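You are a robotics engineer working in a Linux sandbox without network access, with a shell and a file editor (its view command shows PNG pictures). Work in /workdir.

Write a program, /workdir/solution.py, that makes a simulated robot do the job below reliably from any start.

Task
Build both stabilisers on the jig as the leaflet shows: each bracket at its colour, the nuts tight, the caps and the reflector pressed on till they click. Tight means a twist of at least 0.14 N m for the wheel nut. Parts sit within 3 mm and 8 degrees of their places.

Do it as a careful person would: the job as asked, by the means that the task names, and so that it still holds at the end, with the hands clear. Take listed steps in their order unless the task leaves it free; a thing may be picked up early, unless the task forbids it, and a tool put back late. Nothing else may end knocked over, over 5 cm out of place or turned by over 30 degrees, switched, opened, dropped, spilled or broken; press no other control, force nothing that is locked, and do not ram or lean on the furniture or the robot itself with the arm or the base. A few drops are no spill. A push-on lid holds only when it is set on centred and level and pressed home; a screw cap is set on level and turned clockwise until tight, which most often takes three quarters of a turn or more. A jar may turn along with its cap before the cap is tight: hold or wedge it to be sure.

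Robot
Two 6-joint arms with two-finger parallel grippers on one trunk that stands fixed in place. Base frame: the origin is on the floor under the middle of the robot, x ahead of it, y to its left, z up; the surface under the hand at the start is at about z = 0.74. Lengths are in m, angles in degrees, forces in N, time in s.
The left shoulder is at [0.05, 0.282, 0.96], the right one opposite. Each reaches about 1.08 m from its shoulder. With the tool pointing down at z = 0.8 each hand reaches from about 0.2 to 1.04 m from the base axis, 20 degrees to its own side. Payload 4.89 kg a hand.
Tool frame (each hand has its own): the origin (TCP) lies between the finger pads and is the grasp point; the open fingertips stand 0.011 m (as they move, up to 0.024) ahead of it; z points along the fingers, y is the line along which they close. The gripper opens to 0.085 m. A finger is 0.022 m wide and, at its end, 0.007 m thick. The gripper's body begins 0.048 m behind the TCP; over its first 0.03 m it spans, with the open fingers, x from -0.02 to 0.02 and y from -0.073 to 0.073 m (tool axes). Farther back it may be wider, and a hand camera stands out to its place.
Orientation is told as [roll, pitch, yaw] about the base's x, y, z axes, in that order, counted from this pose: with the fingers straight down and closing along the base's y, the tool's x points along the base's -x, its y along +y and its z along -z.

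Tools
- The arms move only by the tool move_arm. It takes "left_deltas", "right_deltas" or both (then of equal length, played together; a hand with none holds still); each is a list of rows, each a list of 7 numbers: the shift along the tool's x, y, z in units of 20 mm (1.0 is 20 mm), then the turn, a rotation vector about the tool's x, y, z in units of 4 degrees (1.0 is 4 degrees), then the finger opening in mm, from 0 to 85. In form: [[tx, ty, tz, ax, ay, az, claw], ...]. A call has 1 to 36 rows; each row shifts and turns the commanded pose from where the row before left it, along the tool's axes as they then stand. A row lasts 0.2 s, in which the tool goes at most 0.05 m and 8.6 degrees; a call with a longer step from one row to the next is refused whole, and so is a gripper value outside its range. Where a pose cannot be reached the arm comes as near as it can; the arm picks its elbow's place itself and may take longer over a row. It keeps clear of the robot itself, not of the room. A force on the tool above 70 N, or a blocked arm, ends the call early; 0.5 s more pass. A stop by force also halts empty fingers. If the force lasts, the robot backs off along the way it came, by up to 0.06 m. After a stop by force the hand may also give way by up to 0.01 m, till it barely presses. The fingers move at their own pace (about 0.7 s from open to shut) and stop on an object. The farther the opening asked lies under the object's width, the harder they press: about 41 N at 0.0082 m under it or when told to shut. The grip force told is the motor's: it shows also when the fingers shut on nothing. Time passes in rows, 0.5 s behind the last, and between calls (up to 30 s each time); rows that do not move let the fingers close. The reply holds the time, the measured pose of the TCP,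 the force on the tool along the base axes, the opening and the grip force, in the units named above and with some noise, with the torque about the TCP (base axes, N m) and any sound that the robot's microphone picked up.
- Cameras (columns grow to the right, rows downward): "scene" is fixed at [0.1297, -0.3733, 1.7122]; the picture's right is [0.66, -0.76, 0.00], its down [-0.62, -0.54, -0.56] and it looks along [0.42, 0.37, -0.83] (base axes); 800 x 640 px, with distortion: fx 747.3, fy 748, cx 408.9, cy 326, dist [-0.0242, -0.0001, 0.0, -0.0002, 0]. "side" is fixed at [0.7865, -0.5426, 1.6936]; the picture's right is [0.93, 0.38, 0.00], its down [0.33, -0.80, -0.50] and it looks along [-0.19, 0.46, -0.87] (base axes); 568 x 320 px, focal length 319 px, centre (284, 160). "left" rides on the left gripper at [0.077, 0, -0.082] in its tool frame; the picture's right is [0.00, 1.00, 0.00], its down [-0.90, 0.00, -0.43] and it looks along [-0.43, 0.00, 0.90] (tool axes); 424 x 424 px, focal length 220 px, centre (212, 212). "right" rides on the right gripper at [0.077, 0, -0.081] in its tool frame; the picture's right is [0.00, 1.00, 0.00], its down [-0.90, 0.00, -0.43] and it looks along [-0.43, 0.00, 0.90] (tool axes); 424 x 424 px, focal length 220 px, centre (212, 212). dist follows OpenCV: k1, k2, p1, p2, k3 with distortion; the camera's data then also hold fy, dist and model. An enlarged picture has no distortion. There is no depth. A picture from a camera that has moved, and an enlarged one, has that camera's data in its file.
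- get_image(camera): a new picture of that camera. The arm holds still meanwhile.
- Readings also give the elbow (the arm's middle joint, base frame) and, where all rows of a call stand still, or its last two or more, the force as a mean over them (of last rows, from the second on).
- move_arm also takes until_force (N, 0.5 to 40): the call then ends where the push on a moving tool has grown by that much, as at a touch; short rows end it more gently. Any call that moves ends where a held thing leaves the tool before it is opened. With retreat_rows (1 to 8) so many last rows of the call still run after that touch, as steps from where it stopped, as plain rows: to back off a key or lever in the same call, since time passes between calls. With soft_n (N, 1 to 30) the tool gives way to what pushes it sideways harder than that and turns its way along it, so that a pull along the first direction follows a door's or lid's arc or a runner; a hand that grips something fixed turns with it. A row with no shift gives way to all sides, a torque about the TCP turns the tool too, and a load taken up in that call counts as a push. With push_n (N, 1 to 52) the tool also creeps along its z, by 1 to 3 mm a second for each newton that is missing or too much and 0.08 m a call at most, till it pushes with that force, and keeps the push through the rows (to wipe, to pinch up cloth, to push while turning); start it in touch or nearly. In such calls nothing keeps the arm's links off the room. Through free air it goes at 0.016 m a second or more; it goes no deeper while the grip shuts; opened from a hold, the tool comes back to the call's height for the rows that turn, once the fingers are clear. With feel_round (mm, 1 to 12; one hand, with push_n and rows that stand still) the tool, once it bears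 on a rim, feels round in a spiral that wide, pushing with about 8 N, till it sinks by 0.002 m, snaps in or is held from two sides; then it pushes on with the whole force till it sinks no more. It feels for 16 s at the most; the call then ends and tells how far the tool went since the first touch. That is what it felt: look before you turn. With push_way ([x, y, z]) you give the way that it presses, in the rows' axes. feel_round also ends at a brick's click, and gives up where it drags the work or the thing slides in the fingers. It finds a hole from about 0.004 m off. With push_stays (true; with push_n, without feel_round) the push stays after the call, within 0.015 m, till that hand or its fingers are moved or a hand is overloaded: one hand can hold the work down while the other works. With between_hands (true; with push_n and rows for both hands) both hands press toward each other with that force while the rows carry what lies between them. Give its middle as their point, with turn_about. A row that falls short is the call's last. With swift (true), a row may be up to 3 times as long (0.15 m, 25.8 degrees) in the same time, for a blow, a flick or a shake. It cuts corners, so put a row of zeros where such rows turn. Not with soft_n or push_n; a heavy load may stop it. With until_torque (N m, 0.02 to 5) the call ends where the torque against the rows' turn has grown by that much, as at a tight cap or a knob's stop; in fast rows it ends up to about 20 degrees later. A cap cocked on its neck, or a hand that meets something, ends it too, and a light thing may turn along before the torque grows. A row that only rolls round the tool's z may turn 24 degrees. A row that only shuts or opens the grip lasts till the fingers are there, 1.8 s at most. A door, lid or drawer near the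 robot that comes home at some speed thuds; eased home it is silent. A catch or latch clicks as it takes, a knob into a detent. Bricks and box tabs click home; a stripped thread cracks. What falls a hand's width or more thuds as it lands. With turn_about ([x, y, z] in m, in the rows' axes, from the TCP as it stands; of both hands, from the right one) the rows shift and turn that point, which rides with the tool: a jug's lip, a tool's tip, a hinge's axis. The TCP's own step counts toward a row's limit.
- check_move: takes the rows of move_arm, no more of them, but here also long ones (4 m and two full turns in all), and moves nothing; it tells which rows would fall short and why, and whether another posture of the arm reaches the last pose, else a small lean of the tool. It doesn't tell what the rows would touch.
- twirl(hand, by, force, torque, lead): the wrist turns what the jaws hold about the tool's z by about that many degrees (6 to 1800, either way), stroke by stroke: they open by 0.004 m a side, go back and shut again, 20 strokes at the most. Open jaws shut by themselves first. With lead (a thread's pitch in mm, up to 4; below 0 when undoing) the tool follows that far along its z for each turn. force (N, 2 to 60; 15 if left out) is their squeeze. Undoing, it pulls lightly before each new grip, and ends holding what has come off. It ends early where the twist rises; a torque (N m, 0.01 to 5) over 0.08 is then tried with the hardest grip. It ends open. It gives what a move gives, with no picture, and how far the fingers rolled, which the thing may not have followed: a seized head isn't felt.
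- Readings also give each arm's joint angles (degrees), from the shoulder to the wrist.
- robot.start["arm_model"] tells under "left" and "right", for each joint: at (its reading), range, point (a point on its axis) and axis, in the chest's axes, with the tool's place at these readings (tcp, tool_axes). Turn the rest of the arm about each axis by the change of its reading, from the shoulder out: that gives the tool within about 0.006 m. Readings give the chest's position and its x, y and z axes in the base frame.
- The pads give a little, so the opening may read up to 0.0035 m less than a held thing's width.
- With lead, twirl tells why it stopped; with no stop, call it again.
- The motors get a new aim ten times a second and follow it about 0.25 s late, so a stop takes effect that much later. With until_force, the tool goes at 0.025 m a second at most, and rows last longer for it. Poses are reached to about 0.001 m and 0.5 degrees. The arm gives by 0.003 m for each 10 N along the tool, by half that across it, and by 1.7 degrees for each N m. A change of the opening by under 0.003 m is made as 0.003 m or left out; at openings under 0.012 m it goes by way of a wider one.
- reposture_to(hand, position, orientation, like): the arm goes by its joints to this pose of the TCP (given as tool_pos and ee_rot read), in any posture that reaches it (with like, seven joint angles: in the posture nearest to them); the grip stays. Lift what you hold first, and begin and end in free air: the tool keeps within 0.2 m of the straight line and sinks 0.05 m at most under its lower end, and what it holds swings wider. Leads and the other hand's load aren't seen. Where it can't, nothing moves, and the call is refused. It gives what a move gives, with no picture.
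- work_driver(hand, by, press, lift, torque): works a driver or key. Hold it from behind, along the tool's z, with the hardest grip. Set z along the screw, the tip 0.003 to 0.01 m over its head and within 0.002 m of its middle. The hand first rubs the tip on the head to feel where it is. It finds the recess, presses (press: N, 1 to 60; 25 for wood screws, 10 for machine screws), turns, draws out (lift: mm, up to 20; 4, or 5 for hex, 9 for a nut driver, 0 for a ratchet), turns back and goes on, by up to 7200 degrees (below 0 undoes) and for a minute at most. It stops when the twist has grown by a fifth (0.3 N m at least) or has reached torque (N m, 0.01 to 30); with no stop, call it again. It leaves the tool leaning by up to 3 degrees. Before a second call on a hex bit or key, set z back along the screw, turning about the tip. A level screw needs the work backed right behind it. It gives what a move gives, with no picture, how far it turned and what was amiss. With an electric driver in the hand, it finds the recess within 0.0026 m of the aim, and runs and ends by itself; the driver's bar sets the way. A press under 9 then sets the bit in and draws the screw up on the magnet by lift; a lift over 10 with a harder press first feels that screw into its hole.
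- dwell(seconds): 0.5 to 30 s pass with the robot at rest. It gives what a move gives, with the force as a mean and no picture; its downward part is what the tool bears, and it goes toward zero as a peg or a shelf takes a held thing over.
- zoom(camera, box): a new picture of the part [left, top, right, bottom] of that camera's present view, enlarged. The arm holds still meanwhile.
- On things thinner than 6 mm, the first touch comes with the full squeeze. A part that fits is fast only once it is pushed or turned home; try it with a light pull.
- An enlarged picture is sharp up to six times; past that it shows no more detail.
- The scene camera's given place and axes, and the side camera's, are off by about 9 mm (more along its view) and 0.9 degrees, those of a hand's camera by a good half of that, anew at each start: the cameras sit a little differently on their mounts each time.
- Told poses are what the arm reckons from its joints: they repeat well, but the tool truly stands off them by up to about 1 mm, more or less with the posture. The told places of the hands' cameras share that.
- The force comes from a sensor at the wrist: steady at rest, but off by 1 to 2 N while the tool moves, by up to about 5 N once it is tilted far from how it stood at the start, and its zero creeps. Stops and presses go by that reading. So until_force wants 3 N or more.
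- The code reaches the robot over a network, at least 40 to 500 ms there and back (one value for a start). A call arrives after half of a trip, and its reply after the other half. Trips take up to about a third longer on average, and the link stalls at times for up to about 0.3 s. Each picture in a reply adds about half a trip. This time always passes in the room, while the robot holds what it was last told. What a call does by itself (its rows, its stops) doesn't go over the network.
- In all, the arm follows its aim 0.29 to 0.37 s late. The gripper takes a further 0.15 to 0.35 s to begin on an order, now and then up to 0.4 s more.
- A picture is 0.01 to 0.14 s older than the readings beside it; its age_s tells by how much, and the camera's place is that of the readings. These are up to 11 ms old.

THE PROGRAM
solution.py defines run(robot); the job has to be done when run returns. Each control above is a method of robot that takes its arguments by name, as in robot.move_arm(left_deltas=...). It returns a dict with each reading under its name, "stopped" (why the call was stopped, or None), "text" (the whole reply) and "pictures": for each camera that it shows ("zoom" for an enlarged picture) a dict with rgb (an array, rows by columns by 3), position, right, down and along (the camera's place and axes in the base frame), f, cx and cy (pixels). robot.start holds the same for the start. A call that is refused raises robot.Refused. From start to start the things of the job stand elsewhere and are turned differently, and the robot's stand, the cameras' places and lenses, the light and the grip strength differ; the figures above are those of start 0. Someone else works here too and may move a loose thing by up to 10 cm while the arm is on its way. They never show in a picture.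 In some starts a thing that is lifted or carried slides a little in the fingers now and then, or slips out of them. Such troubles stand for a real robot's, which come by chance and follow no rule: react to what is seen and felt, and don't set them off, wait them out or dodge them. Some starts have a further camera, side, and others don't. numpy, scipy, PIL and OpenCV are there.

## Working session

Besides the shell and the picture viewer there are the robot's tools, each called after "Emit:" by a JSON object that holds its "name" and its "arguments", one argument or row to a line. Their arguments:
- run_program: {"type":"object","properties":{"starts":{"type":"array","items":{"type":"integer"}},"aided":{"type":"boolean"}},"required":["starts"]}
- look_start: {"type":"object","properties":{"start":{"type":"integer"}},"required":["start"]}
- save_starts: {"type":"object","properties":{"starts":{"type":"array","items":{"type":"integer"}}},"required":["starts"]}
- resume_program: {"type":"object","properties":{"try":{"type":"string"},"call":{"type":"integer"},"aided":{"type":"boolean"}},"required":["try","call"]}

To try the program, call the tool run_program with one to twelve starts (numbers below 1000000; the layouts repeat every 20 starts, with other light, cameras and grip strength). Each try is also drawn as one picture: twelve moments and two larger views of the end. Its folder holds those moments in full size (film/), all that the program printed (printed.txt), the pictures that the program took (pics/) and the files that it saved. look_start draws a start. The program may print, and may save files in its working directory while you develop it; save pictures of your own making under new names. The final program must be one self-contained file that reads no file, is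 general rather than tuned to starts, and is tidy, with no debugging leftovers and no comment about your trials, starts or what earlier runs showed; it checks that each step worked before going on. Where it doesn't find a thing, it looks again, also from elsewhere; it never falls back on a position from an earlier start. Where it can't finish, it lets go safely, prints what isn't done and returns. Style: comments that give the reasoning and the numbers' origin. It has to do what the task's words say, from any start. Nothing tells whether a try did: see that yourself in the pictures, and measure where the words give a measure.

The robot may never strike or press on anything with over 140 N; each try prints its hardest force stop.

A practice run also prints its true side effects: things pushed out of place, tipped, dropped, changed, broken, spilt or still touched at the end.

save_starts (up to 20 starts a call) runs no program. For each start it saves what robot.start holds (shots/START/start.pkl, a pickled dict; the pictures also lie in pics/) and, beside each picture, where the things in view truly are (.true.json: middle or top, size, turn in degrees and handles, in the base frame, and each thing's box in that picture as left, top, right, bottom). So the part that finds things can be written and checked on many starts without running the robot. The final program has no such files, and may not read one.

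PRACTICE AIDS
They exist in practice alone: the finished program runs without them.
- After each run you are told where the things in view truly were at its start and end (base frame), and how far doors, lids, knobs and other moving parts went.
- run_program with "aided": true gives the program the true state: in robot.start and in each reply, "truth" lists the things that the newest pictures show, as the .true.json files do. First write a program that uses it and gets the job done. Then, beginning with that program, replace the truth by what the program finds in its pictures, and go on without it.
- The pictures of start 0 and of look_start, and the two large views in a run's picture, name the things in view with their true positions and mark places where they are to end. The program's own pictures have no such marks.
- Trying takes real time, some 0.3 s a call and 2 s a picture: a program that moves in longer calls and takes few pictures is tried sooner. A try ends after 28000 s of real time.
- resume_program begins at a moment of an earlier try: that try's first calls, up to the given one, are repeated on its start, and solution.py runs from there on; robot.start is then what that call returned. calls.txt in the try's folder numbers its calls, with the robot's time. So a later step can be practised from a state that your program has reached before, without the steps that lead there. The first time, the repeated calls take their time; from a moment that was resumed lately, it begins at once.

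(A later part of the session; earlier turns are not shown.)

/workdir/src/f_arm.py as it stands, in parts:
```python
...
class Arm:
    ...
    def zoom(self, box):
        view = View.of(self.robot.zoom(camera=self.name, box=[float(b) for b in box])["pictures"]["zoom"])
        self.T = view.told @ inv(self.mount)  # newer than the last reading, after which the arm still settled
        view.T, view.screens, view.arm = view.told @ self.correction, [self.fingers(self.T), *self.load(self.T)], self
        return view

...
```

Emit:
{"name": "run_program", "arguments": {
  "starts": [40,41,42,43,46,47,48,49,50,54]
}}

```text
start 40: the program ran to its end; ended at 1492 s after 680 calls; force stops 0; side effects: none; picture: runs/042_start40/film.png
truly, at the start (base frame, m): wheel bolt middle [0.492, 0.188, 0.785], turned -99.0 degrees; green-banded bracket middle [0.628, 0.269, 0.77], turned 173.0 degrees; thick spacer middle [0.416, 0.317, 0.75], turned -104.0 degrees; wheel washer middle [0.507, 0.287, 0.759], turned -99.0 degrees; brass bush middle [0.474, 0.043, 0.755], turned -42.0 degrees; stabiliser wheel middle [0.75, 0.411, 0.755], turned 80.0 degrees; wheel washer middle [0.441, 0.196, 0.759], turned -99.0 degrees; wheel bolt middle [0.574, -0.15, 0.785], turned -93.0 degrees; red-banded bracket middle [0.651, -0.193, 0.77], turned -1.0 degrees; thick spacer middle [0.701, -0.132, 0.746], turned 102.0 degrees; wheel washer middle [0.568, -0.25, 0.759], turned -93.0 degrees; brass bush middle [0.603, 0.046, 0.763], turned 121.0 degrees; stabiliser wheel middle [0.818, -0.267, 0.755], turned 33.0 degrees; wheel washer middle [0.522, -0.147, 0.759], turned -93.0 degrees; wheel nut middle [0.448, 0.245, 0.763], turned -99.0 degrees; hub cap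 middle [0.366, 0.397, 0.754], turned -148.0 degrees
truly, at the end (base frame, m): wheel bolt middle [0.695, 0.115, 0.824], turned -94.0 degrees; green-banded bracket middle [0.625, 0.114, 0.778], turned -89.0 degrees; thick spacer middle [0.696, -0.034, 0.806], turned -164.0 degrees; wheel washer middle [0.695, 0.115, 0.813], turned -120.0 degrees; brass bush middle [0.696, -0.034, 0.829], turned -45.0 degrees; stabiliser wheel middle [0.696, 0.115, 0.829], turned 52.0 degrees; wheel washer middle [0.696, 0.116, 0.846], turned -108.0 degrees; wheel bolt middle [0.696, -0.035, 0.824], turned -94.0 degrees; red-banded bracket middle [0.625, -0.036, 0.778], turned -88.0 degrees; thick spacer middle [0.696, 0.115, 0.806], turned 120.0 degrees; brass bush middle [0.696, 0.115, 0.829], turned 130.0 degrees; stabiliser wheel middle [0.696, -0.034, 0.829], turned 46.0 degrees; wheel nut middle [0.695, 0.115, 0.852], turned -125.0 degrees; hub cap middle [0.696, 0.115, 0.85], turned -166.0 degrees; hub cap middle [0.696, -0.034, 0.85], turned 116.0 degrees; round reflector middle [0.586, -0.037, 0.762], turned 82.0 degrees
Both stabilisers are built.

start 41: the program ran to its end; ended at 1513 s after 693 calls; force stops 0; side effects: none; picture: runs/042_start41/film.png
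truly, at the start (base frame, m): wheel bolt middle [0.577, 0.238, 0.785], turned -84.0 degrees; green-banded bracket middle [0.66, 0.255, 0.77], turned 180.0 degrees; thick spacer middle [0.459, 0.017, 0.746], turned -11.0 degrees; wheel washer middle [0.566, 0.337, 0.759], turned -84.0 degrees; brass bush middle [0.461, 0.118, 0.755], turned -95.0 degrees; stabiliser wheel middle [0.793, 0.429, 0.755], turned -121.0 degrees; wheel washer middle [0.525, 0.232, 0.759], turned -84.0 degrees; wheel bolt middle [0.566, -0.15, 0.785], turned -90.0 degrees; red-banded bracket middle [0.69, -0.2, 0.77], turned 1.0 degrees; thick spacer middle [0.607, 0.085, 0.754], turned 146.0 degrees; wheel washer middle [0.566, -0.25, 0.759], turned -90.0 degrees; brass bush middle [0.431, -0.114, 0.755], turned 164.0 degrees; stabiliser wheel middle [0.841, -0.298, 0.755], turned -97.0 degrees; wheel washer middle [0.514, -0.15, 0.759], turned -90.0 degrees; wheel nut middle [0.52, 0.282, 0.763], turned -84.0 degrees; hub cap middle [0.468, 0.398, 0.759], turned 171.0 degrees
truly, at the end (base frame, m): wheel bolt middle [0.694, 0.115, 0.824], turned -94.0 degrees; green-banded bracket middle [0.624, 0.114, 0.778], turned -89.0 degrees; thick spacer middle [0.694, 0.115, 0.806], turned 9.0 degrees; wheel washer middle [0.694, 0.115, 0.813], turned -106.0 degrees; brass bush middle [0.694, 0.115, 0.829], turned -76.0 degrees; stabiliser wheel middle [0.694, 0.114, 0.829], turned -140.0 degrees; wheel washer middle [0.694, 0.115, 0.846], turned -92.0 degrees; wheel bolt middle [0.694, -0.035, 0.824], turned -94.0 degrees; red-banded bracket middle [0.623, -0.036, 0.778], turned -89.0 degrees; thick spacer middle [0.695, -0.035, 0.806], turned 77.0 degrees; wheel washer middle [0.694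, -0.035, 0.813], turned -74.0 degrees; brass bush middle [0.694, -0.035, 0.829], turned 162.0 degrees; stabiliser wheel middle [0.695, -0.034, 0.829], turned -86.0 degrees; wheel washer middle [0.694, -0.035, 0.846], turned -93.0 degrees; wheel nut middle [0.694, 0.115, 0.852], turned -122.0 degrees; hub cap middle [0.694, 0.114, 0.85], turned 155.0 degrees
Setback: the spacer is no longer where it was.
Both stabilisers are built.

start 42: the program ran to its end; ended at 1534 s after 790 calls; force stops 0; side effects: none; picture: runs/042_start42/film.png
truly, at the start (base frame, m): wheel bolt middle [0.56, 0.181, 0.785], turned -91.0 degrees; green-banded bracket middle [0.749, 0.262, 0.77], turned -146.0 degrees; thick spacer middle [0.48, -0.114, 0.746], turned -147.0 degrees; wheel washer middle [0.562, 0.281, 0.759], turned -91.0 degrees; brass bush middle [0.622, 0.405, 0.755], turned 71.0 degrees; stabiliser wheel middle [0.932, 0.307, 0.755], turned 94.0 degrees; wheel washer middle [0.508, 0.182, 0.759], turned -91.0 degrees; wheel bolt middle [0.616, -0.191, 0.785], turned -84.0 degrees; red-banded bracket middle [0.745, -0.274, 0.77], turned -9.0 degrees; thick spacer middle [0.693, -0.146, 0.75], turned 3.0 degrees; wheel washer middle [0.626, -0.29, 0.759], turned -84.0 degrees; brass bush middle [0.546, -0.061, 0.755], turned 120.0 degrees; stabiliser wheel middle [0.897, -0.362, 0.755], turned -3.0 degrees; wheel washer middle [0.564, -0.196, 0.759], turned -84.0 degrees; wheel nut middle [0.509, 0.232, 0.763], turned -91.0 degrees; hub cap middle [0.469, 0.349, 0.759], turned 12.0 degrees
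truly, at the end (base frame, m): wheel bolt middle [0.746, 0.065, 0.824], turned -95.0 degrees; green-banded bracket middle [0.675, 0.064, 0.778], turned -90.0 degrees; thick spacer middle [0.746, 0.065, 0.806], turned -117.0 degrees; wheel washer middle [0.746, 0.065, 0.813], turned -107.0 degrees; brass bush middle [0.746, 0.065, 0.829], turned 42.0 degrees; stabiliser wheel middle [0.746, 0.065, 0.829], turned 88.0 degrees; wheel washer middle [0.746, 0.065, 0.846], turned -96.0 degrees; wheel bolt middle [0.744, -0.085, 0.824], turned -95.0 degrees; red-banded bracket middle [0.674, -0.086, 0.778], turned -90.0 degrees; thick spacer middle [0.745, -0.085, 0.806], turned -128.0 degrees; wheel washer middle [0.745, -0.085, 0.813], turned -96.0 degrees; brass bush middle [0.744, -0.085, 0.829], turned 100.0 degrees; stabiliser wheel middle [0.744, -0.084, 0.829], turned 11.0 degrees; wheel washer middle [0.744, -0.085, 0.846], turned -77.0 degrees; wheel nut middle [0.746, 0.065, 0.852], turned -124.0 degrees; hub cap middle [0.746, 0.065, 0.85], turned -16.0 degrees
Setback: the cap has slid in the fingers.
Setback: the cap is no longer where it was.
Both stabilisers are built.

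start 43: the program ran to its end; ended at 1444 s after 701 calls; force stops 0; side effects: none; picture: runs/042_start43/film.png
truly, at the start (base frame, m): wheel bolt middle [0.652, 0.063, 0.785], turned -94.0 degrees; green-banded bracket middle [0.742, 0.106, 0.77], turned -172.0 degrees; thick spacer middle [0.664, -0.069, 0.754], turned -43.0 degrees; wheel washer middle [0.658, 0.163, 0.759], turned -94.0 degrees; brass bush middle [0.586, -0.084, 0.755], turned 121.0 degrees; stabiliser wheel middle [0.95, 0.238, 0.755], turned 83.0 degrees; wheel washer middle [0.6, 0.067, 0.759], turned -94.0 degrees; wheel bolt middle [0.666, -0.3, 0.785], turned -90.0 degrees; red-banded bracket middle [0.742, -0.335, 0.77], turned 12.0 degrees; thick spacer middle [0.522, -0.143, 0.746], turned 1.0 degrees; wheel washer middle [0.666, -0.4, 0.759], turned -90.0 degrees; brass bush middle [0.73, -0.485, 0.755], turned 21.0 degrees; stabiliser wheel middle [0.873, -0.472, 0.755], turned 93.0 degrees; wheel washer middle [0.614, -0.3, 0.759], turned -90.0 degrees; wheel nut middle [0.603, 0.117, 0.763], turned -94.0 degrees; hub cap middle [0.405, 0.13, 0.754], turned -142.0 degrees
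truly, at the end (base frame, m): wheel bolt middle [0.795, -0.035, 0.824], turned -94.0 degrees; green-banded bracket middle [0.724, -0.036, 0.778], turned -89.0 degrees; thick spacer middle [0.795, -0.035, 0.806], turned -47.0 degrees; wheel washer middle [0.795, -0.034, 0.813], turned -119.0 degrees; brass bush middle [0.795, -0.034, 0.829], turned 144.0 degrees; stabiliser wheel middle [0.795, -0.034, 0.829], turned 60.0 degrees; wheel washer middle [0.795, -0.034, 0.846], turned -110.0 degrees; wheel bolt middle [0.795, -0.185, 0.824], turned -94.0 degrees; red-banded bracket middle [0.723, -0.186, 0.778], turned -89.0 degrees; thick spacer middle [0.794, -0.185, 0.806], turned -6.0 degrees; wheel washer middle [0.795, -0.185, 0.813], turned -56.0 degrees; brass bush middle [0.794, -0.185, 0.829], turned 32.0 degrees; stabiliser wheel middle [0.794, -0.186, 0.829], turned 120.0 degrees; wheel washer middle [0.794, -0.185, 0.846], turned -77.0 degrees; wheel nut middle [0.795, -0.035, 0.852], turned -150.0 degrees; hub cap middle [0.795, -0.034, 0.85], turned -144.0 degrees
Both stabilisers are built.

start 46: the program ran to its end; ended at 1484 s after 695 calls; force stops 0; side effects: none; picture: runs/042_start46/film.png
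truly, at the start (base frame, m): wheel bolt middle [0.612, 0.005, 0.785], turned -122.0 degrees; green-banded bracket middle [0.781, 0.146, 0.77], turned 166.0 degrees; thick spacer middle [0.788, -0.13, 0.754], turned 64.0 degrees; wheel washer middle [0.665, 0.09, 0.759], turned -122.0 degrees; brass bush middle [0.627, -0.081, 0.755], turned 79.0 degrees; stabiliser wheel middle [0.915, 0.275, 0.755], turned 85.0 degrees; wheel washer middle [0.568, 0.033, 0.759], turned -122.0 degrees; wheel bolt middle [0.716, -0.3, 0.785], turned -90.0 degrees; red-banded bracket middle [0.796, -0.354, 0.77], turned 6.0 degrees; thick spacer middle [0.682, -0.117, 0.754], turned -142.0 degrees; wheel washer middle [0.716, -0.4, 0.759], turned -90.0 degrees; brass bush middle [0.618, -0.414, 0.755], turned -89.0 degrees; stabiliser wheel middle [0.933, -0.453, 0.755], turned -40.0 degrees; wheel washer middle [0.664, -0.3, 0.759], turned -90.0 degrees; wheel nut middle [0.595, 0.075, 0.763], turned -122.0 degrees; hub cap middle [0.6, 0.159, 0.76], turned 65.0 degrees
truly, at the end (base frame, m): wheel bolt middle [0.845, -0.035, 0.824], turned -154.0 degrees; green-banded bracket middle [0.774, -0.036, 0.778], turned -89.0 degrees; thick spacer middle [0.846, -0.185, 0.806], turned 101.0 degrees; wheel washer middle [0.845, -0.035, 0.813], turned -133.0 degrees; brass bush middle [0.844, -0.035, 0.829], turned 75.0 degrees; stabiliser wheel middle [0.845, -0.035, 0.829], turned 34.0 degrees; wheel washer middle [0.844, -0.035, 0.846], turned -136.0 degrees; wheel bolt middle [0.846, -0.185, 0.824], turned -94.0 degrees; red-banded bracket middle [0.775, -0.186, 0.778], turned -88.0 degrees; thick spacer middle [0.845, -0.034, 0.806], turned -148.0 degrees; wheel washer middle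 [0.846, -0.185, 0.813], turned -74.0 degrees; brass bush middle [0.846, -0.185, 0.829], turned -73.0 degrees; stabiliser wheel middle [0.846, -0.185, 0.829], turned -29.0 degrees; wheel washer middle [0.846, -0.185, 0.846], turned -104.0 degrees; wheel nut middle [0.845, -0.035, 0.852], turned 63.0 degrees; hub cap middle [0.845, -0.035, 0.85], turned 50.0 degrees
Setback: the wheel sits too askew in the fingers.
Both stabilisers are built.

start 47: the program ran to its end; ended at 1502 s after 793 calls; force stops 0; side effects: none; picture: runs/042_start47/film.png
truly, at the start (base frame, m): wheel bolt middle [0.566, 0.28, 0.785], turned -90.0 degrees; green-banded bracket middle [0.534, 0.198, 0.761], turned 109.0 degrees; thick spacer middle [0.424, 0.109, 0.746], turned -154.0 degrees; wheel washer middle [0.566, 0.38, 0.759], turned -90.0 degrees; brass bush middle [0.581, 0.339, 0.765], turned -8.0 degrees; stabiliser wheel middle [0.769, 0.376, 0.755], turned -85.0 degrees; wheel washer middle [0.514, 0.28, 0.759], turned -90.0 degrees; wheel bolt middle [0.57, -0.095, 0.785], turned -101.0 degrees; red-banded bracket middle [0.653, -0.142, 0.77], turned -2.0 degrees; thick spacer middle [0.465, 0.005, 0.746], turned -157.0 degrees; wheel washer middle [0.55, -0.193, 0.759], turned -101.0 degrees; stabiliser wheel middle [0.829, -0.286, 0.755], turned 145.0 degrees; wheel washer middle [0.519, -0.085, 0.759], turned -101.0 degrees; wheel nut middle [0.514, 0.33, 0.763], turned -90.0 degrees; hub cap middle [0.363, 0.338, 0.754], turned 127.0 degrees; wheel nut middle [0.509, -0.134, 0.763], turned -101.0 degrees
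truly, at the end (base frame, m): wheel bolt middle [0.695, 0.165, 0.824], turned -94.0 degrees; green-banded bracket middle [0.624, 0.164, 0.778], turned -89.0 degrees; thick spacer middle [0.696, 0.165, 0.806], turned -138.0 degrees; wheel washer middle [0.696, 0.165, 0.813], turned -119.0 degrees; brass bush middle [0.696, 0.165, 0.829], turned -39.0 degrees; stabiliser wheel middle [0.695, 0.165, 0.829], turned -100.0 degrees; wheel washer middle [0.696, 0.165, 0.846], turned -119.0 degrees; wheel bolt middle [0.695, 0.015, 0.824], turned -95.0 degrees; red-banded bracket middle [0.625, 0.014, 0.778], turned -89.0 degrees; thick spacer middle [0.696, 0.015, 0.806], turned -166.0 degrees; wheel washer middle [0.695, 0.015, 0.813], turned -76.0 degrees; stabiliser wheel middle [0.696, 0.016, 0.829], turned 167.0 degrees; wheel washer middle [0.695, 0.015, 0.846], turned -92.0 degrees; wheel nut middle [0.695, 0.165, 0.852], turned -125.0 degrees; hub cap middle [0.696, 0.016, 0.85], turned -69.0 degrees; hub cap middle [0.695, 0.165, 0.85], turned 113.0 degrees
Setback: the red bracket slipped out of the fingers.
Setback: the cap slipped out of the fingers.
Setback: the cap has slid in the fingers.
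Both stabilisers are built.

start 48: the program ran to its end; ended at 1643 s after 842 calls; force stops 0; side effects: none; picture: runs/042_start48/film.png
truly, at the start (base frame, m): wheel bolt middle [0.621, 0.0, 0.785], turned -94.0 degrees; green-banded bracket middle [0.779, 0.198, 0.77], turned -159.0 degrees; thick spacer middle [0.782, -0.069, 0.754], turned -140.0 degrees; wheel washer middle [0.627, 0.1, 0.759], turned -94.0 degrees; brass bush middle [0.691, 0.103, 0.755], turned 124.0 degrees; stabiliser wheel middle [0.928, 0.339, 0.755], turned -60.0 degrees; wheel washer middle [0.569, 0.004, 0.759], turned -94.0 degrees; wheel bolt middle [0.73, -0.243, 0.785], turned -91.0 degrees; red-banded bracket middle [0.845, -0.246, 0.756], turned 5.0 degrees; thick spacer middle [0.773, 0.027, 0.754], turned 40.0 degrees; wheel washer middle [0.728, -0.343, 0.759], turned -91.0 degrees; brass bush middle [0.651, -0.482, 0.755], turned -140.0 degrees; stabiliser wheel middle [0.992, -0.426, 0.755], turned -53.0 degrees; wheel washer middle [0.678, -0.242, 0.759], turned -91.0 degrees; wheel nut middle [0.572, 0.053, 0.763], turned -94.0 degrees; hub cap middle [0.585, 0.176, 0.764], turned -63.0 degrees
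truly, at the end (base frame, m): wheel bolt middle [0.845, 0.015, 0.824], turned -94.0 degrees; green-banded bracket middle [0.775, 0.014, 0.778], turned -89.0 degrees; thick spacer middle [0.846, 0.015, 0.806], turned -121.0 degrees; wheel washer middle [0.845, 0.015, 0.813], turned -89.0 degrees; brass bush middle [0.846, -0.135, 0.829], turned -151.0 degrees; stabiliser wheel middle [0.845, 0.015, 0.829], turned -86.0 degrees; wheel washer middle [0.845, 0.016, 0.846], turned -75.0 degrees; wheel bolt middle [0.846, -0.135, 0.824], turned -95.0 degrees; red-banded bracket middle [0.775, -0.135, 0.778], turned -90.0 degrees; thick spacer middle [0.845, -0.134, 0.806], turned 24.0 degrees; wheel washer middle [0.846, -0.135, 0.813], turned -93.0 degrees; brass bush middle [0.845, 0.015, 0.829], turned -129.0 degrees; stabiliser wheel middle [0.846, -0.134, 0.829], turned -38.0 degrees; wheel washer middle [0.846, -0.135, 0.846], turned -79.0 degrees; wheel nut middle [0.845, 0.015, 0.852], turned -124.0 degrees; hub cap middle [0.845, 0.015, 0.85], turned -70.0 degrees
Setback: the bush slipped out of the fingers.
Setback: the bush isn't on its seat.
Setback: the wheel is no longer where it was.
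Setback: the washer isn't on its seat.
Setback: the washer isn't on its seat.
Setback: the washer isn't on its seat.
Setback: the washer isn't on its seat.
Both stabilisers are built.

start 49: the program ran to its end; ended at 1660 s after 766 calls; force stops 0; side effects: none; picture: runs/042_start49/film.png
truly, at the start (base frame, m): wheel bolt middle [0.459, 0.175, 0.785], turned -108.0 degrees; green-banded bracket middle [0.695, 0.288, 0.77], turned -172.0 degrees; thick spacer middle [0.463, 0.038, 0.746], turned -6.0 degrees; wheel washer middle [0.49, 0.27, 0.759], turned -108.0 degrees; brass bush middle [0.584, 0.197, 0.755], turned 96.0 degrees; stabiliser wheel middle [0.84, 0.341, 0.755], turned -117.0 degrees; wheel washer middle [0.409, 0.191, 0.759], turned -108.0 degrees; wheel bolt middle [0.624, -0.175, 0.785], turned -91.0 degrees; red-banded bracket middle [0.734, -0.227, 0.77], turned 17.0 degrees; thick spacer middle [0.686, -0.002, 0.754], turned 85.0 degrees; wheel washer middle [0.623, -0.275, 0.759], turned -91.0 degrees; brass bush middle [0.426, -0.231, 0.755], turned -54.0 degrees; stabiliser wheel middle [0.88, -0.342, 0.755], turned 67.0 degrees; wheel washer middle [0.572, -0.174, 0.759], turned -91.0 degrees; wheel nut middle [0.425, 0.239, 0.763], turned -108.0 degrees; hub cap middle [0.439, 0.316, 0.764], turned 65.0 degrees
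truly, at the end (base frame, m): wheel bolt middle [0.746, 0.115, 0.824], turned -94.0 degrees; green-banded bracket middle [0.675, 0.114, 0.778], turned -89.0 degrees; thick spacer middle [0.746, 0.115, 0.806], turned 12.0 degrees; wheel washer middle [0.746, 0.115, 0.813], turned -120.0 degrees; brass bush middle [0.746, 0.115, 0.829], turned 90.0 degrees; stabiliser wheel middle [0.746, 0.116, 0.829], turned -135.0 degrees; wheel washer middle [0.746, 0.115, 0.846], turned -107.0 degrees; wheel bolt middle [0.744, -0.035, 0.824], turned -94.0 degrees; red-banded bracket middle [0.674, -0.036, 0.778], turned -88.0 degrees; thick spacer middle [0.745, -0.035, 0.806], turned 62.0 degrees; wheel washer middle [0.745, -0.035, 0.813], turned -74.0 degrees; brass bush middle [0.744, -0.035, 0.829], turned -38.0 degrees; stabiliser wheel middle [0.744, -0.034, 0.829], turned 85.0 degrees; wheel washer middle [0.744, -0.035, 0.846], turned -92.0 degrees; wheel nut middle [0.746, 0.115, 0.852], turned -124.0 degrees; hub cap middle [0.746, 0.116, 0.85], turned 34.0 degrees
Setback: the bolt has slid in the fingers.
Setback: the wheel slipped out of the fingers.
Both stabilisers are built.

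start 50: the program ran to its end; ended at 1318 s after 691 calls; force stops 0; side effects: none; picture: runs/042_start50/film.png
truly, at the start (base frame, m): wheel bolt middle [0.471, 0.053, 0.785], turned -81.0 degrees; green-banded bracket middle [0.652, 0.182, 0.77], turned 156.0 degrees; thick spacer middle [0.677, -0.033, 0.754], turned -1.0 degrees; wheel washer middle [0.455, 0.152, 0.759], turned -81.0 degrees; brass bush middle [0.464, 0.084, 0.765], turned -51.0 degrees; stabiliser wheel middle [0.821, 0.277, 0.755], turned 167.0 degrees; wheel washer middle [0.42, 0.045, 0.759], turned -81.0 degrees; wheel bolt middle [0.566, -0.25, 0.785], turned -90.0 degrees; red-banded bracket middle [0.634, -0.311, 0.77], turned 2.0 degrees; thick spacer middle [0.46, -0.087, 0.746], turned 86.0 degrees; wheel washer middle [0.566, -0.35, 0.759], turned -90.0 degrees; brass bush middle [0.354, -0.32, 0.755], turned 43.0 degrees; stabiliser wheel middle [0.793, -0.356, 0.755], turned -45.0 degrees; wheel washer middle [0.514, -0.25, 0.759], turned -90.0 degrees; wheel nut middle [0.412, 0.094, 0.763], turned -81.0 degrees; hub cap middle [0.492, 0.306, 0.754], turned 102.0 degrees
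truly, at the end (base frame, m): wheel bolt middle [0.695, 0.015, 0.824], turned -94.0 degrees; green-banded bracket middle [0.625, 0.014, 0.778], turned -89.0 degrees; thick spacer middle [0.694, -0.134, 0.806], turned 90.0 degrees; wheel washer middle [0.695, 0.016, 0.813], turned -73.0 degrees; brass bush middle [0.695, 0.016, 0.829], turned -43.0 degrees; stabiliser wheel middle [0.695, 0.016, 0.829], turned -160.0 degrees; wheel washer middle [0.695, 0.015, 0.846], turned -61.0 degrees; wheel bolt middle [0.695, -0.135, 0.824], turned -94.0 degrees; red-banded bracket middle [0.624, -0.136, 0.778], turned -88.0 degrees; thick spacer middle [0.696, 0.015, 0.806], turned 114.0 degrees; brass bush middle [0.694, -0.134, 0.829], turned 72.0 degrees; stabiliser wheel middle [0.694, -0.134, 0.829], turned -22.0 degrees; wheel washer middle [0.694, -0.134, 0.846], turned -79.0 degrees; wheel nut middle [0.695, 0.015, 0.852], turned -65.0 degrees; hub cap middle [0.695, 0.016, 0.85], turned 91.0 degrees; wheel nut middle [0.695, -0.135, 0.852], turned -94.0 degrees
Setback: the wheel is no longer where it was.
Both stabilisers are built.

start 54: the program ran to its end; ended at 1330 s after 677 calls; force stops 0; side effects: none; picture: runs/042_start54/film.png
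truly, at the start (base frame, m): wheel bolt middle [0.56, -0.024, 0.785], turned -103.0 degrees; green-banded bracket middle [0.69, -0.046, 0.761], turned -28.0 degrees; thick spacer middle [0.809, -0.121, 0.754], turned -60.0 degrees; wheel washer middle [0.582, 0.073, 0.759], turned -103.0 degrees; brass bush middle [0.532, 0.144, 0.765], turned -15.0 degrees; stabiliser wheel middle [0.875, 0.223, 0.755], turned 69.0 degrees; wheel washer middle [0.509, -0.013, 0.759], turned -103.0 degrees; wheel bolt middle [0.67, -0.305, 0.785], turned -90.0 degrees; red-banded bracket middle [0.752, -0.362, 0.77], turned 7.0 degrees; thick spacer middle [0.522, -0.192, 0.746], turned 0.0 degrees; wheel washer middle [0.67, -0.405, 0.759], turned -90.0 degrees; brass bush middle [0.594, -0.145, 0.755], turned 170.0 degrees; stabiliser wheel middle [0.873, -0.481, 0.755], turned -78.0 degrees; wheel washer middle [0.618, -0.305, 0.759], turned -90.0 degrees; wheel nut middle [0.521, 0.036, 0.763], turned -103.0 degrees; hub cap middle [0.493, 0.091, 0.76], turned 3.0 degrees
truly, at the end (base frame, m): wheel bolt middle [0.794, -0.035, 0.824], turned -95.0 degrees; green-banded bracket middle [0.723, -0.035, 0.778], turned -89.0 degrees; thick spacer middle [0.795, -0.185, 0.806], turned -88.0 degrees; wheel washer middle [0.794, -0.035, 0.813], turned -104.0 degrees; brass bush middle [0.794, -0.035, 0.829], turned -14.0 degrees; stabiliser wheel middle [0.793, -0.035, 0.829], turned 47.0 degrees; wheel washer middle [0.794, -0.035, 0.846], turned -92.0 degrees; wheel bolt middle [0.795, -0.185, 0.824], turned -95.0 degrees; red-banded bracket middle [0.724, -0.185, 0.778], turned -90.0 degrees; thick spacer middle [0.794, -0.035, 0.806], turned 30.0 degrees; wheel washer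 middle [0.795, -0.185, 0.813], turned -62.0 degrees; brass bush middle [0.795, -0.185, 0.829], turned 147.0 degrees; stabiliser wheel middle [0.795, -0.185, 0.829], turned -45.0 degrees; wheel washer middle [0.795, -0.185, 0.846], turned -76.0 degrees; wheel nut middle [0.794, -0.035, 0.852], turned -138.0 degrees; hub cap middle [0.793, -0.035, 0.85], turned 10.0 degrees
Both stabilisers are built.
```

```bash
cd /workdir && python3 exp/ends.py 042; ls runs/042_start48 runs/042_start48/film | head -40; tail -5 runs/042_start48/calls.txt; grep -c twirl runs/042_start48/calls.txt; grep twirl runs/042_start48/calls.txt | cut -c1-250; cat exp/ends.py
```

```text
runs/042_start48:
calls.txt
film
film.png
pics
printed.txt
solution.py

runs/042_start48/film:
00_0s.png
01_42s.png
02_121s.png
03_179s.png
04_250s.png
05_392s.png
06_540s.png
07_828s.png
08_972s.png
09_1165s.png
10_1457s.png
11_1643s.png
838 1636.5 s move_arm
839 1636.7 s zoom
840 1638.1 s move_arm
841 1638.3 s zoom
842 1642.6 s move_arm
10
665 1082.9 s twirl
666 1123.7 s twirl
667 1164.8 s twirl
669 1206.9 s twirl
670 1219.7 s twirl
700 1302.6 s twirl
701 1343.6 s twirl
702 1384.0 s twirl
703 1424.9 s twirl
705 1438.9 s twirl
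"""ends.py RUN: the last frames of a batch, cropped around the pink caps -> tmp/v.png; prints the last checks"""
import sys,glob,cv2,numpy as np,re
ims=[]
for f in sorted(glob.glob('/workdir/runs/%s_start*'%sys.argv[1])):
    im=cv2.imread(sorted(glob.glob(f+'/film/11_*'))[-1]); b,g,r=im.astype(int).transpose(2,0,1)
    m=np.uint8((r>g+70)&(b>g+25)); m=cv2.morphologyEx(m,cv2.MORPH_OPEN,np.ones((5,5))); ys,xs=np.nonzero(m)
    x,y=(int(np.mean(xs)),int(np.mean(ys))) if len(xs) else (400,320)
    im=cv2.copyMakeBorder(im,150,150,150,150,0)[y+150-65:y+150+115,x+150-85:x+150+125]
    im=cv2.resize(im,None,fx=1.4,fy=1.4,interpolation=cv2.INTER_CUBIC); cv2.putText(im,f.split('start')[-1],(3,18),0,.6,(0,255,255),2); ims.append(im)
ims+=[0*ims[0]]*(-len(ims)%5)
cv2.imwrite('/workdir/tmp/v.png',np.vstack([np.hstack(ims[i:i+5]) for i in range(0,len(ims),5)]))
```

View /workdir/tmp/v.png

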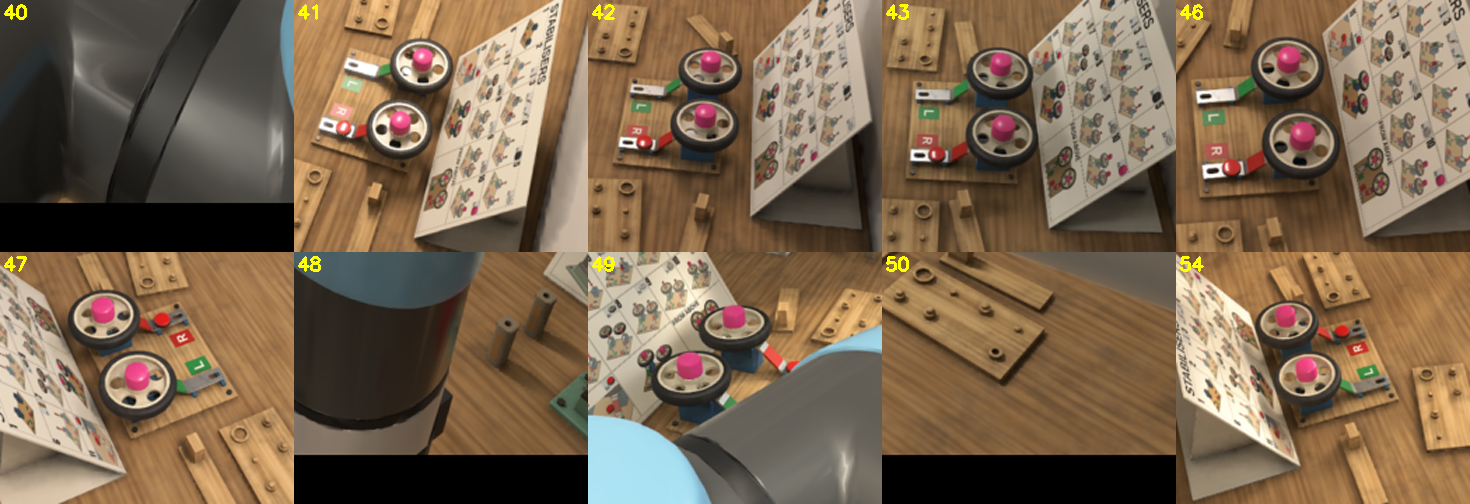

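```bash
cd /workdir && python3 - <<'E'
import cv2,glob,numpy as np
rows=[]
for s in (40,48,50):
    f=cv2.imread(f'runs/042_start{s}/film.png'); print(f.shape)
    h=f.shape[0]
    p=sorted(glob.glob(f'runs/042_start{s}/pics/*.png')); print(len(p),p[-3:])
    rows.append(f)
cv2.imwrite('tmp/v.png',rows[0])
E
```

```text
(1000, 1280, 3)
265 ['runs/042_start40/pics/719_zoom.png', 'runs/042_start40/pics/736_zoom.png', 'runs/042_start40/pics/738_zoom.png']
(1000, 1280, 3)
323 ['runs/042_start48/pics/857_zoom.png', 'runs/042_start48/pics/899_zoom.png', 'runs/042_start48/pics/901_zoom.png']
(1000, 1280, 3)
272 ['runs/042_start50/pics/727_zoom.png', 'runs/042_start50/pics/743_zoom.png', 'runs/042_start50/pics/745_zoom.png']
```

View /workdir/runs/042_start48/film.png

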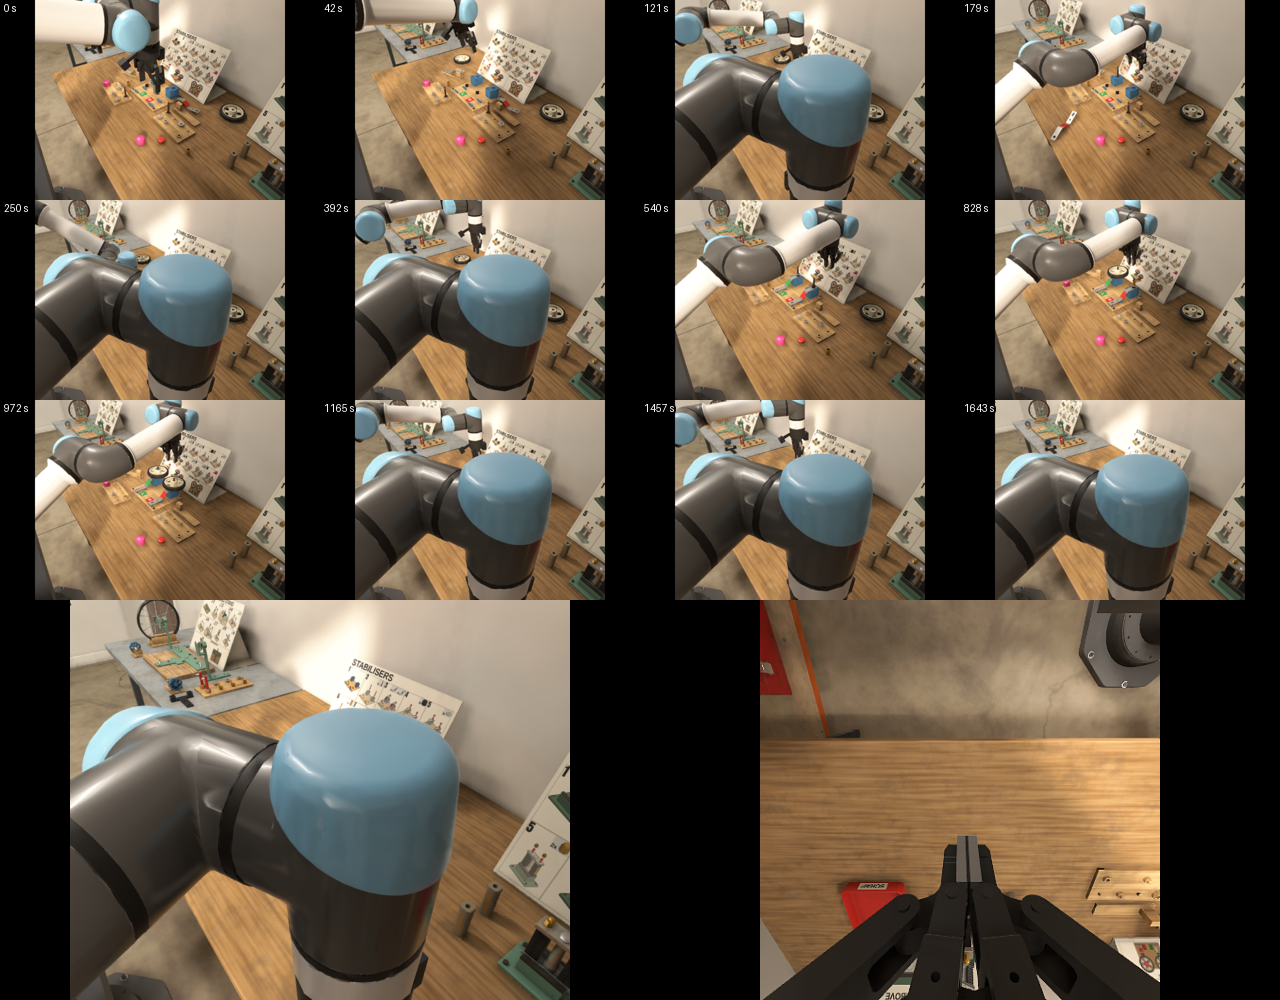

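```bash
cd /workdir && cat > exp/last.py <<'E'
"""last.py RUN starts...: the checking close-ups of the last steps (pairs that follow a long gap in the picture numbers)"""
import sys,glob,cv2,numpy as np
rows=[]
for s in sys.argv[2:]:
    p=sorted(glob.glob(f'/workdir/runs/{sys.argv[1]}_start{s}/pics/*zoom.png'),key=lambda f:int(f.split('/')[-1].split('_')[0]))
    n=[int(f.split('/')[-1].split('_')[0]) for f in p]
    idx=[i for i in range(1,len(p)) if n[i]-n[i-1]>=11][-6:]
    ims=[]
    for i in idx:
        im=cv2.imread(p[i]); k=230/max(im.shape[:2]); im=cv2.resize(im,None,fx=k,fy=k,interpolation=cv2.INTER_AREA)
        t=np.zeros((232,232,3),np.uint8); t[:im.shape[0],:im.shape[1]]=im; cv2.putText(t,f'{s}:{n[i]}',(3,16),0,.5,(0,255,255),2); ims.append(t)
    rows.append(np.hstack(ims+[0*ims[0]]*(6-len(ims))))
cv2.imwrite('/workdir/tmp/v.png',np.vstack(rows))
E
python3 exp/last.py 042 40 48 50 49
```

```text
(no output)
```

View /workdir/tmp/v.png

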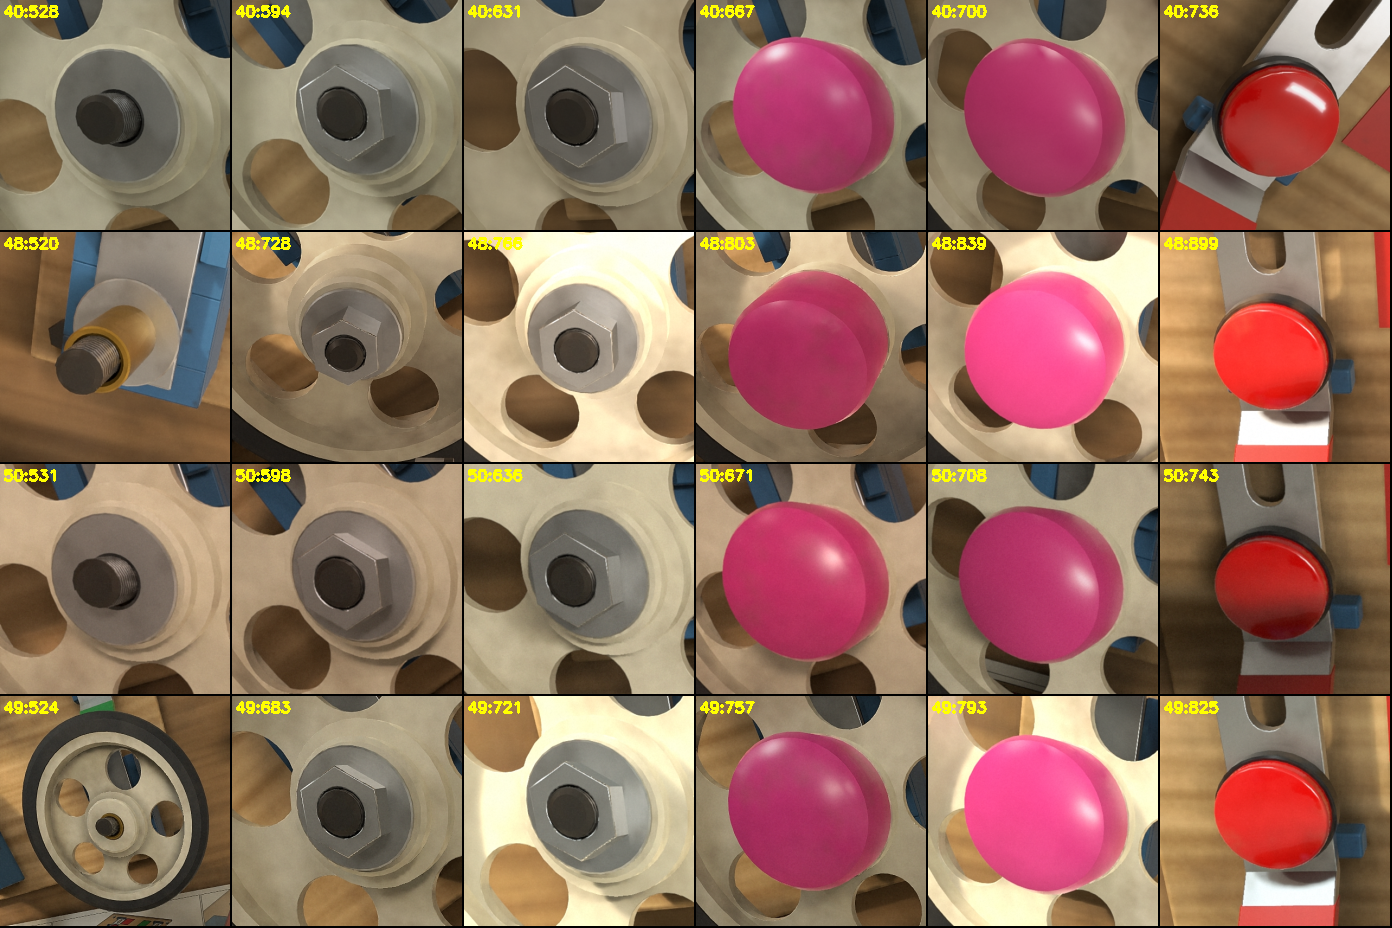

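```bash
cd /workdir && python3 - <<'E'
import glob,cv2,numpy as np
p=sorted(glob.glob('runs/042_start48/pics/*zoom.png'),key=lambda f:int(f.split('/')[-1].split('_')[0]))
n=[int(f.split('/')[-1].split('_')[0]) for f in p]
sel=[i for i in range(len(p)) if 575<n[i]<712]
ims=[]
for i in sel[:60]:
    im=cv2.imread(p[i]); k=138/max(im.shape[:2]); im=cv2.resize(im,None,fx=k,fy=k,interpolation=cv2.INTER_AREA)
    t=np.zeros((140,140,3),np.uint8); t[:im.shape[0],:im.shape[1]]=im; cv2.putText(t,f'{n[i]}',(3,16),0,.5,(0,255,255),2); ims.append(t)
ims+=[0*ims[0]]*(-len(ims)%10)
cv2.imwrite('tmp/v.png',np.vstack([np.hstack(ims[i:i+10]) for i in range(0,len(ims),10)]))
E
```

```text
(no output)
```

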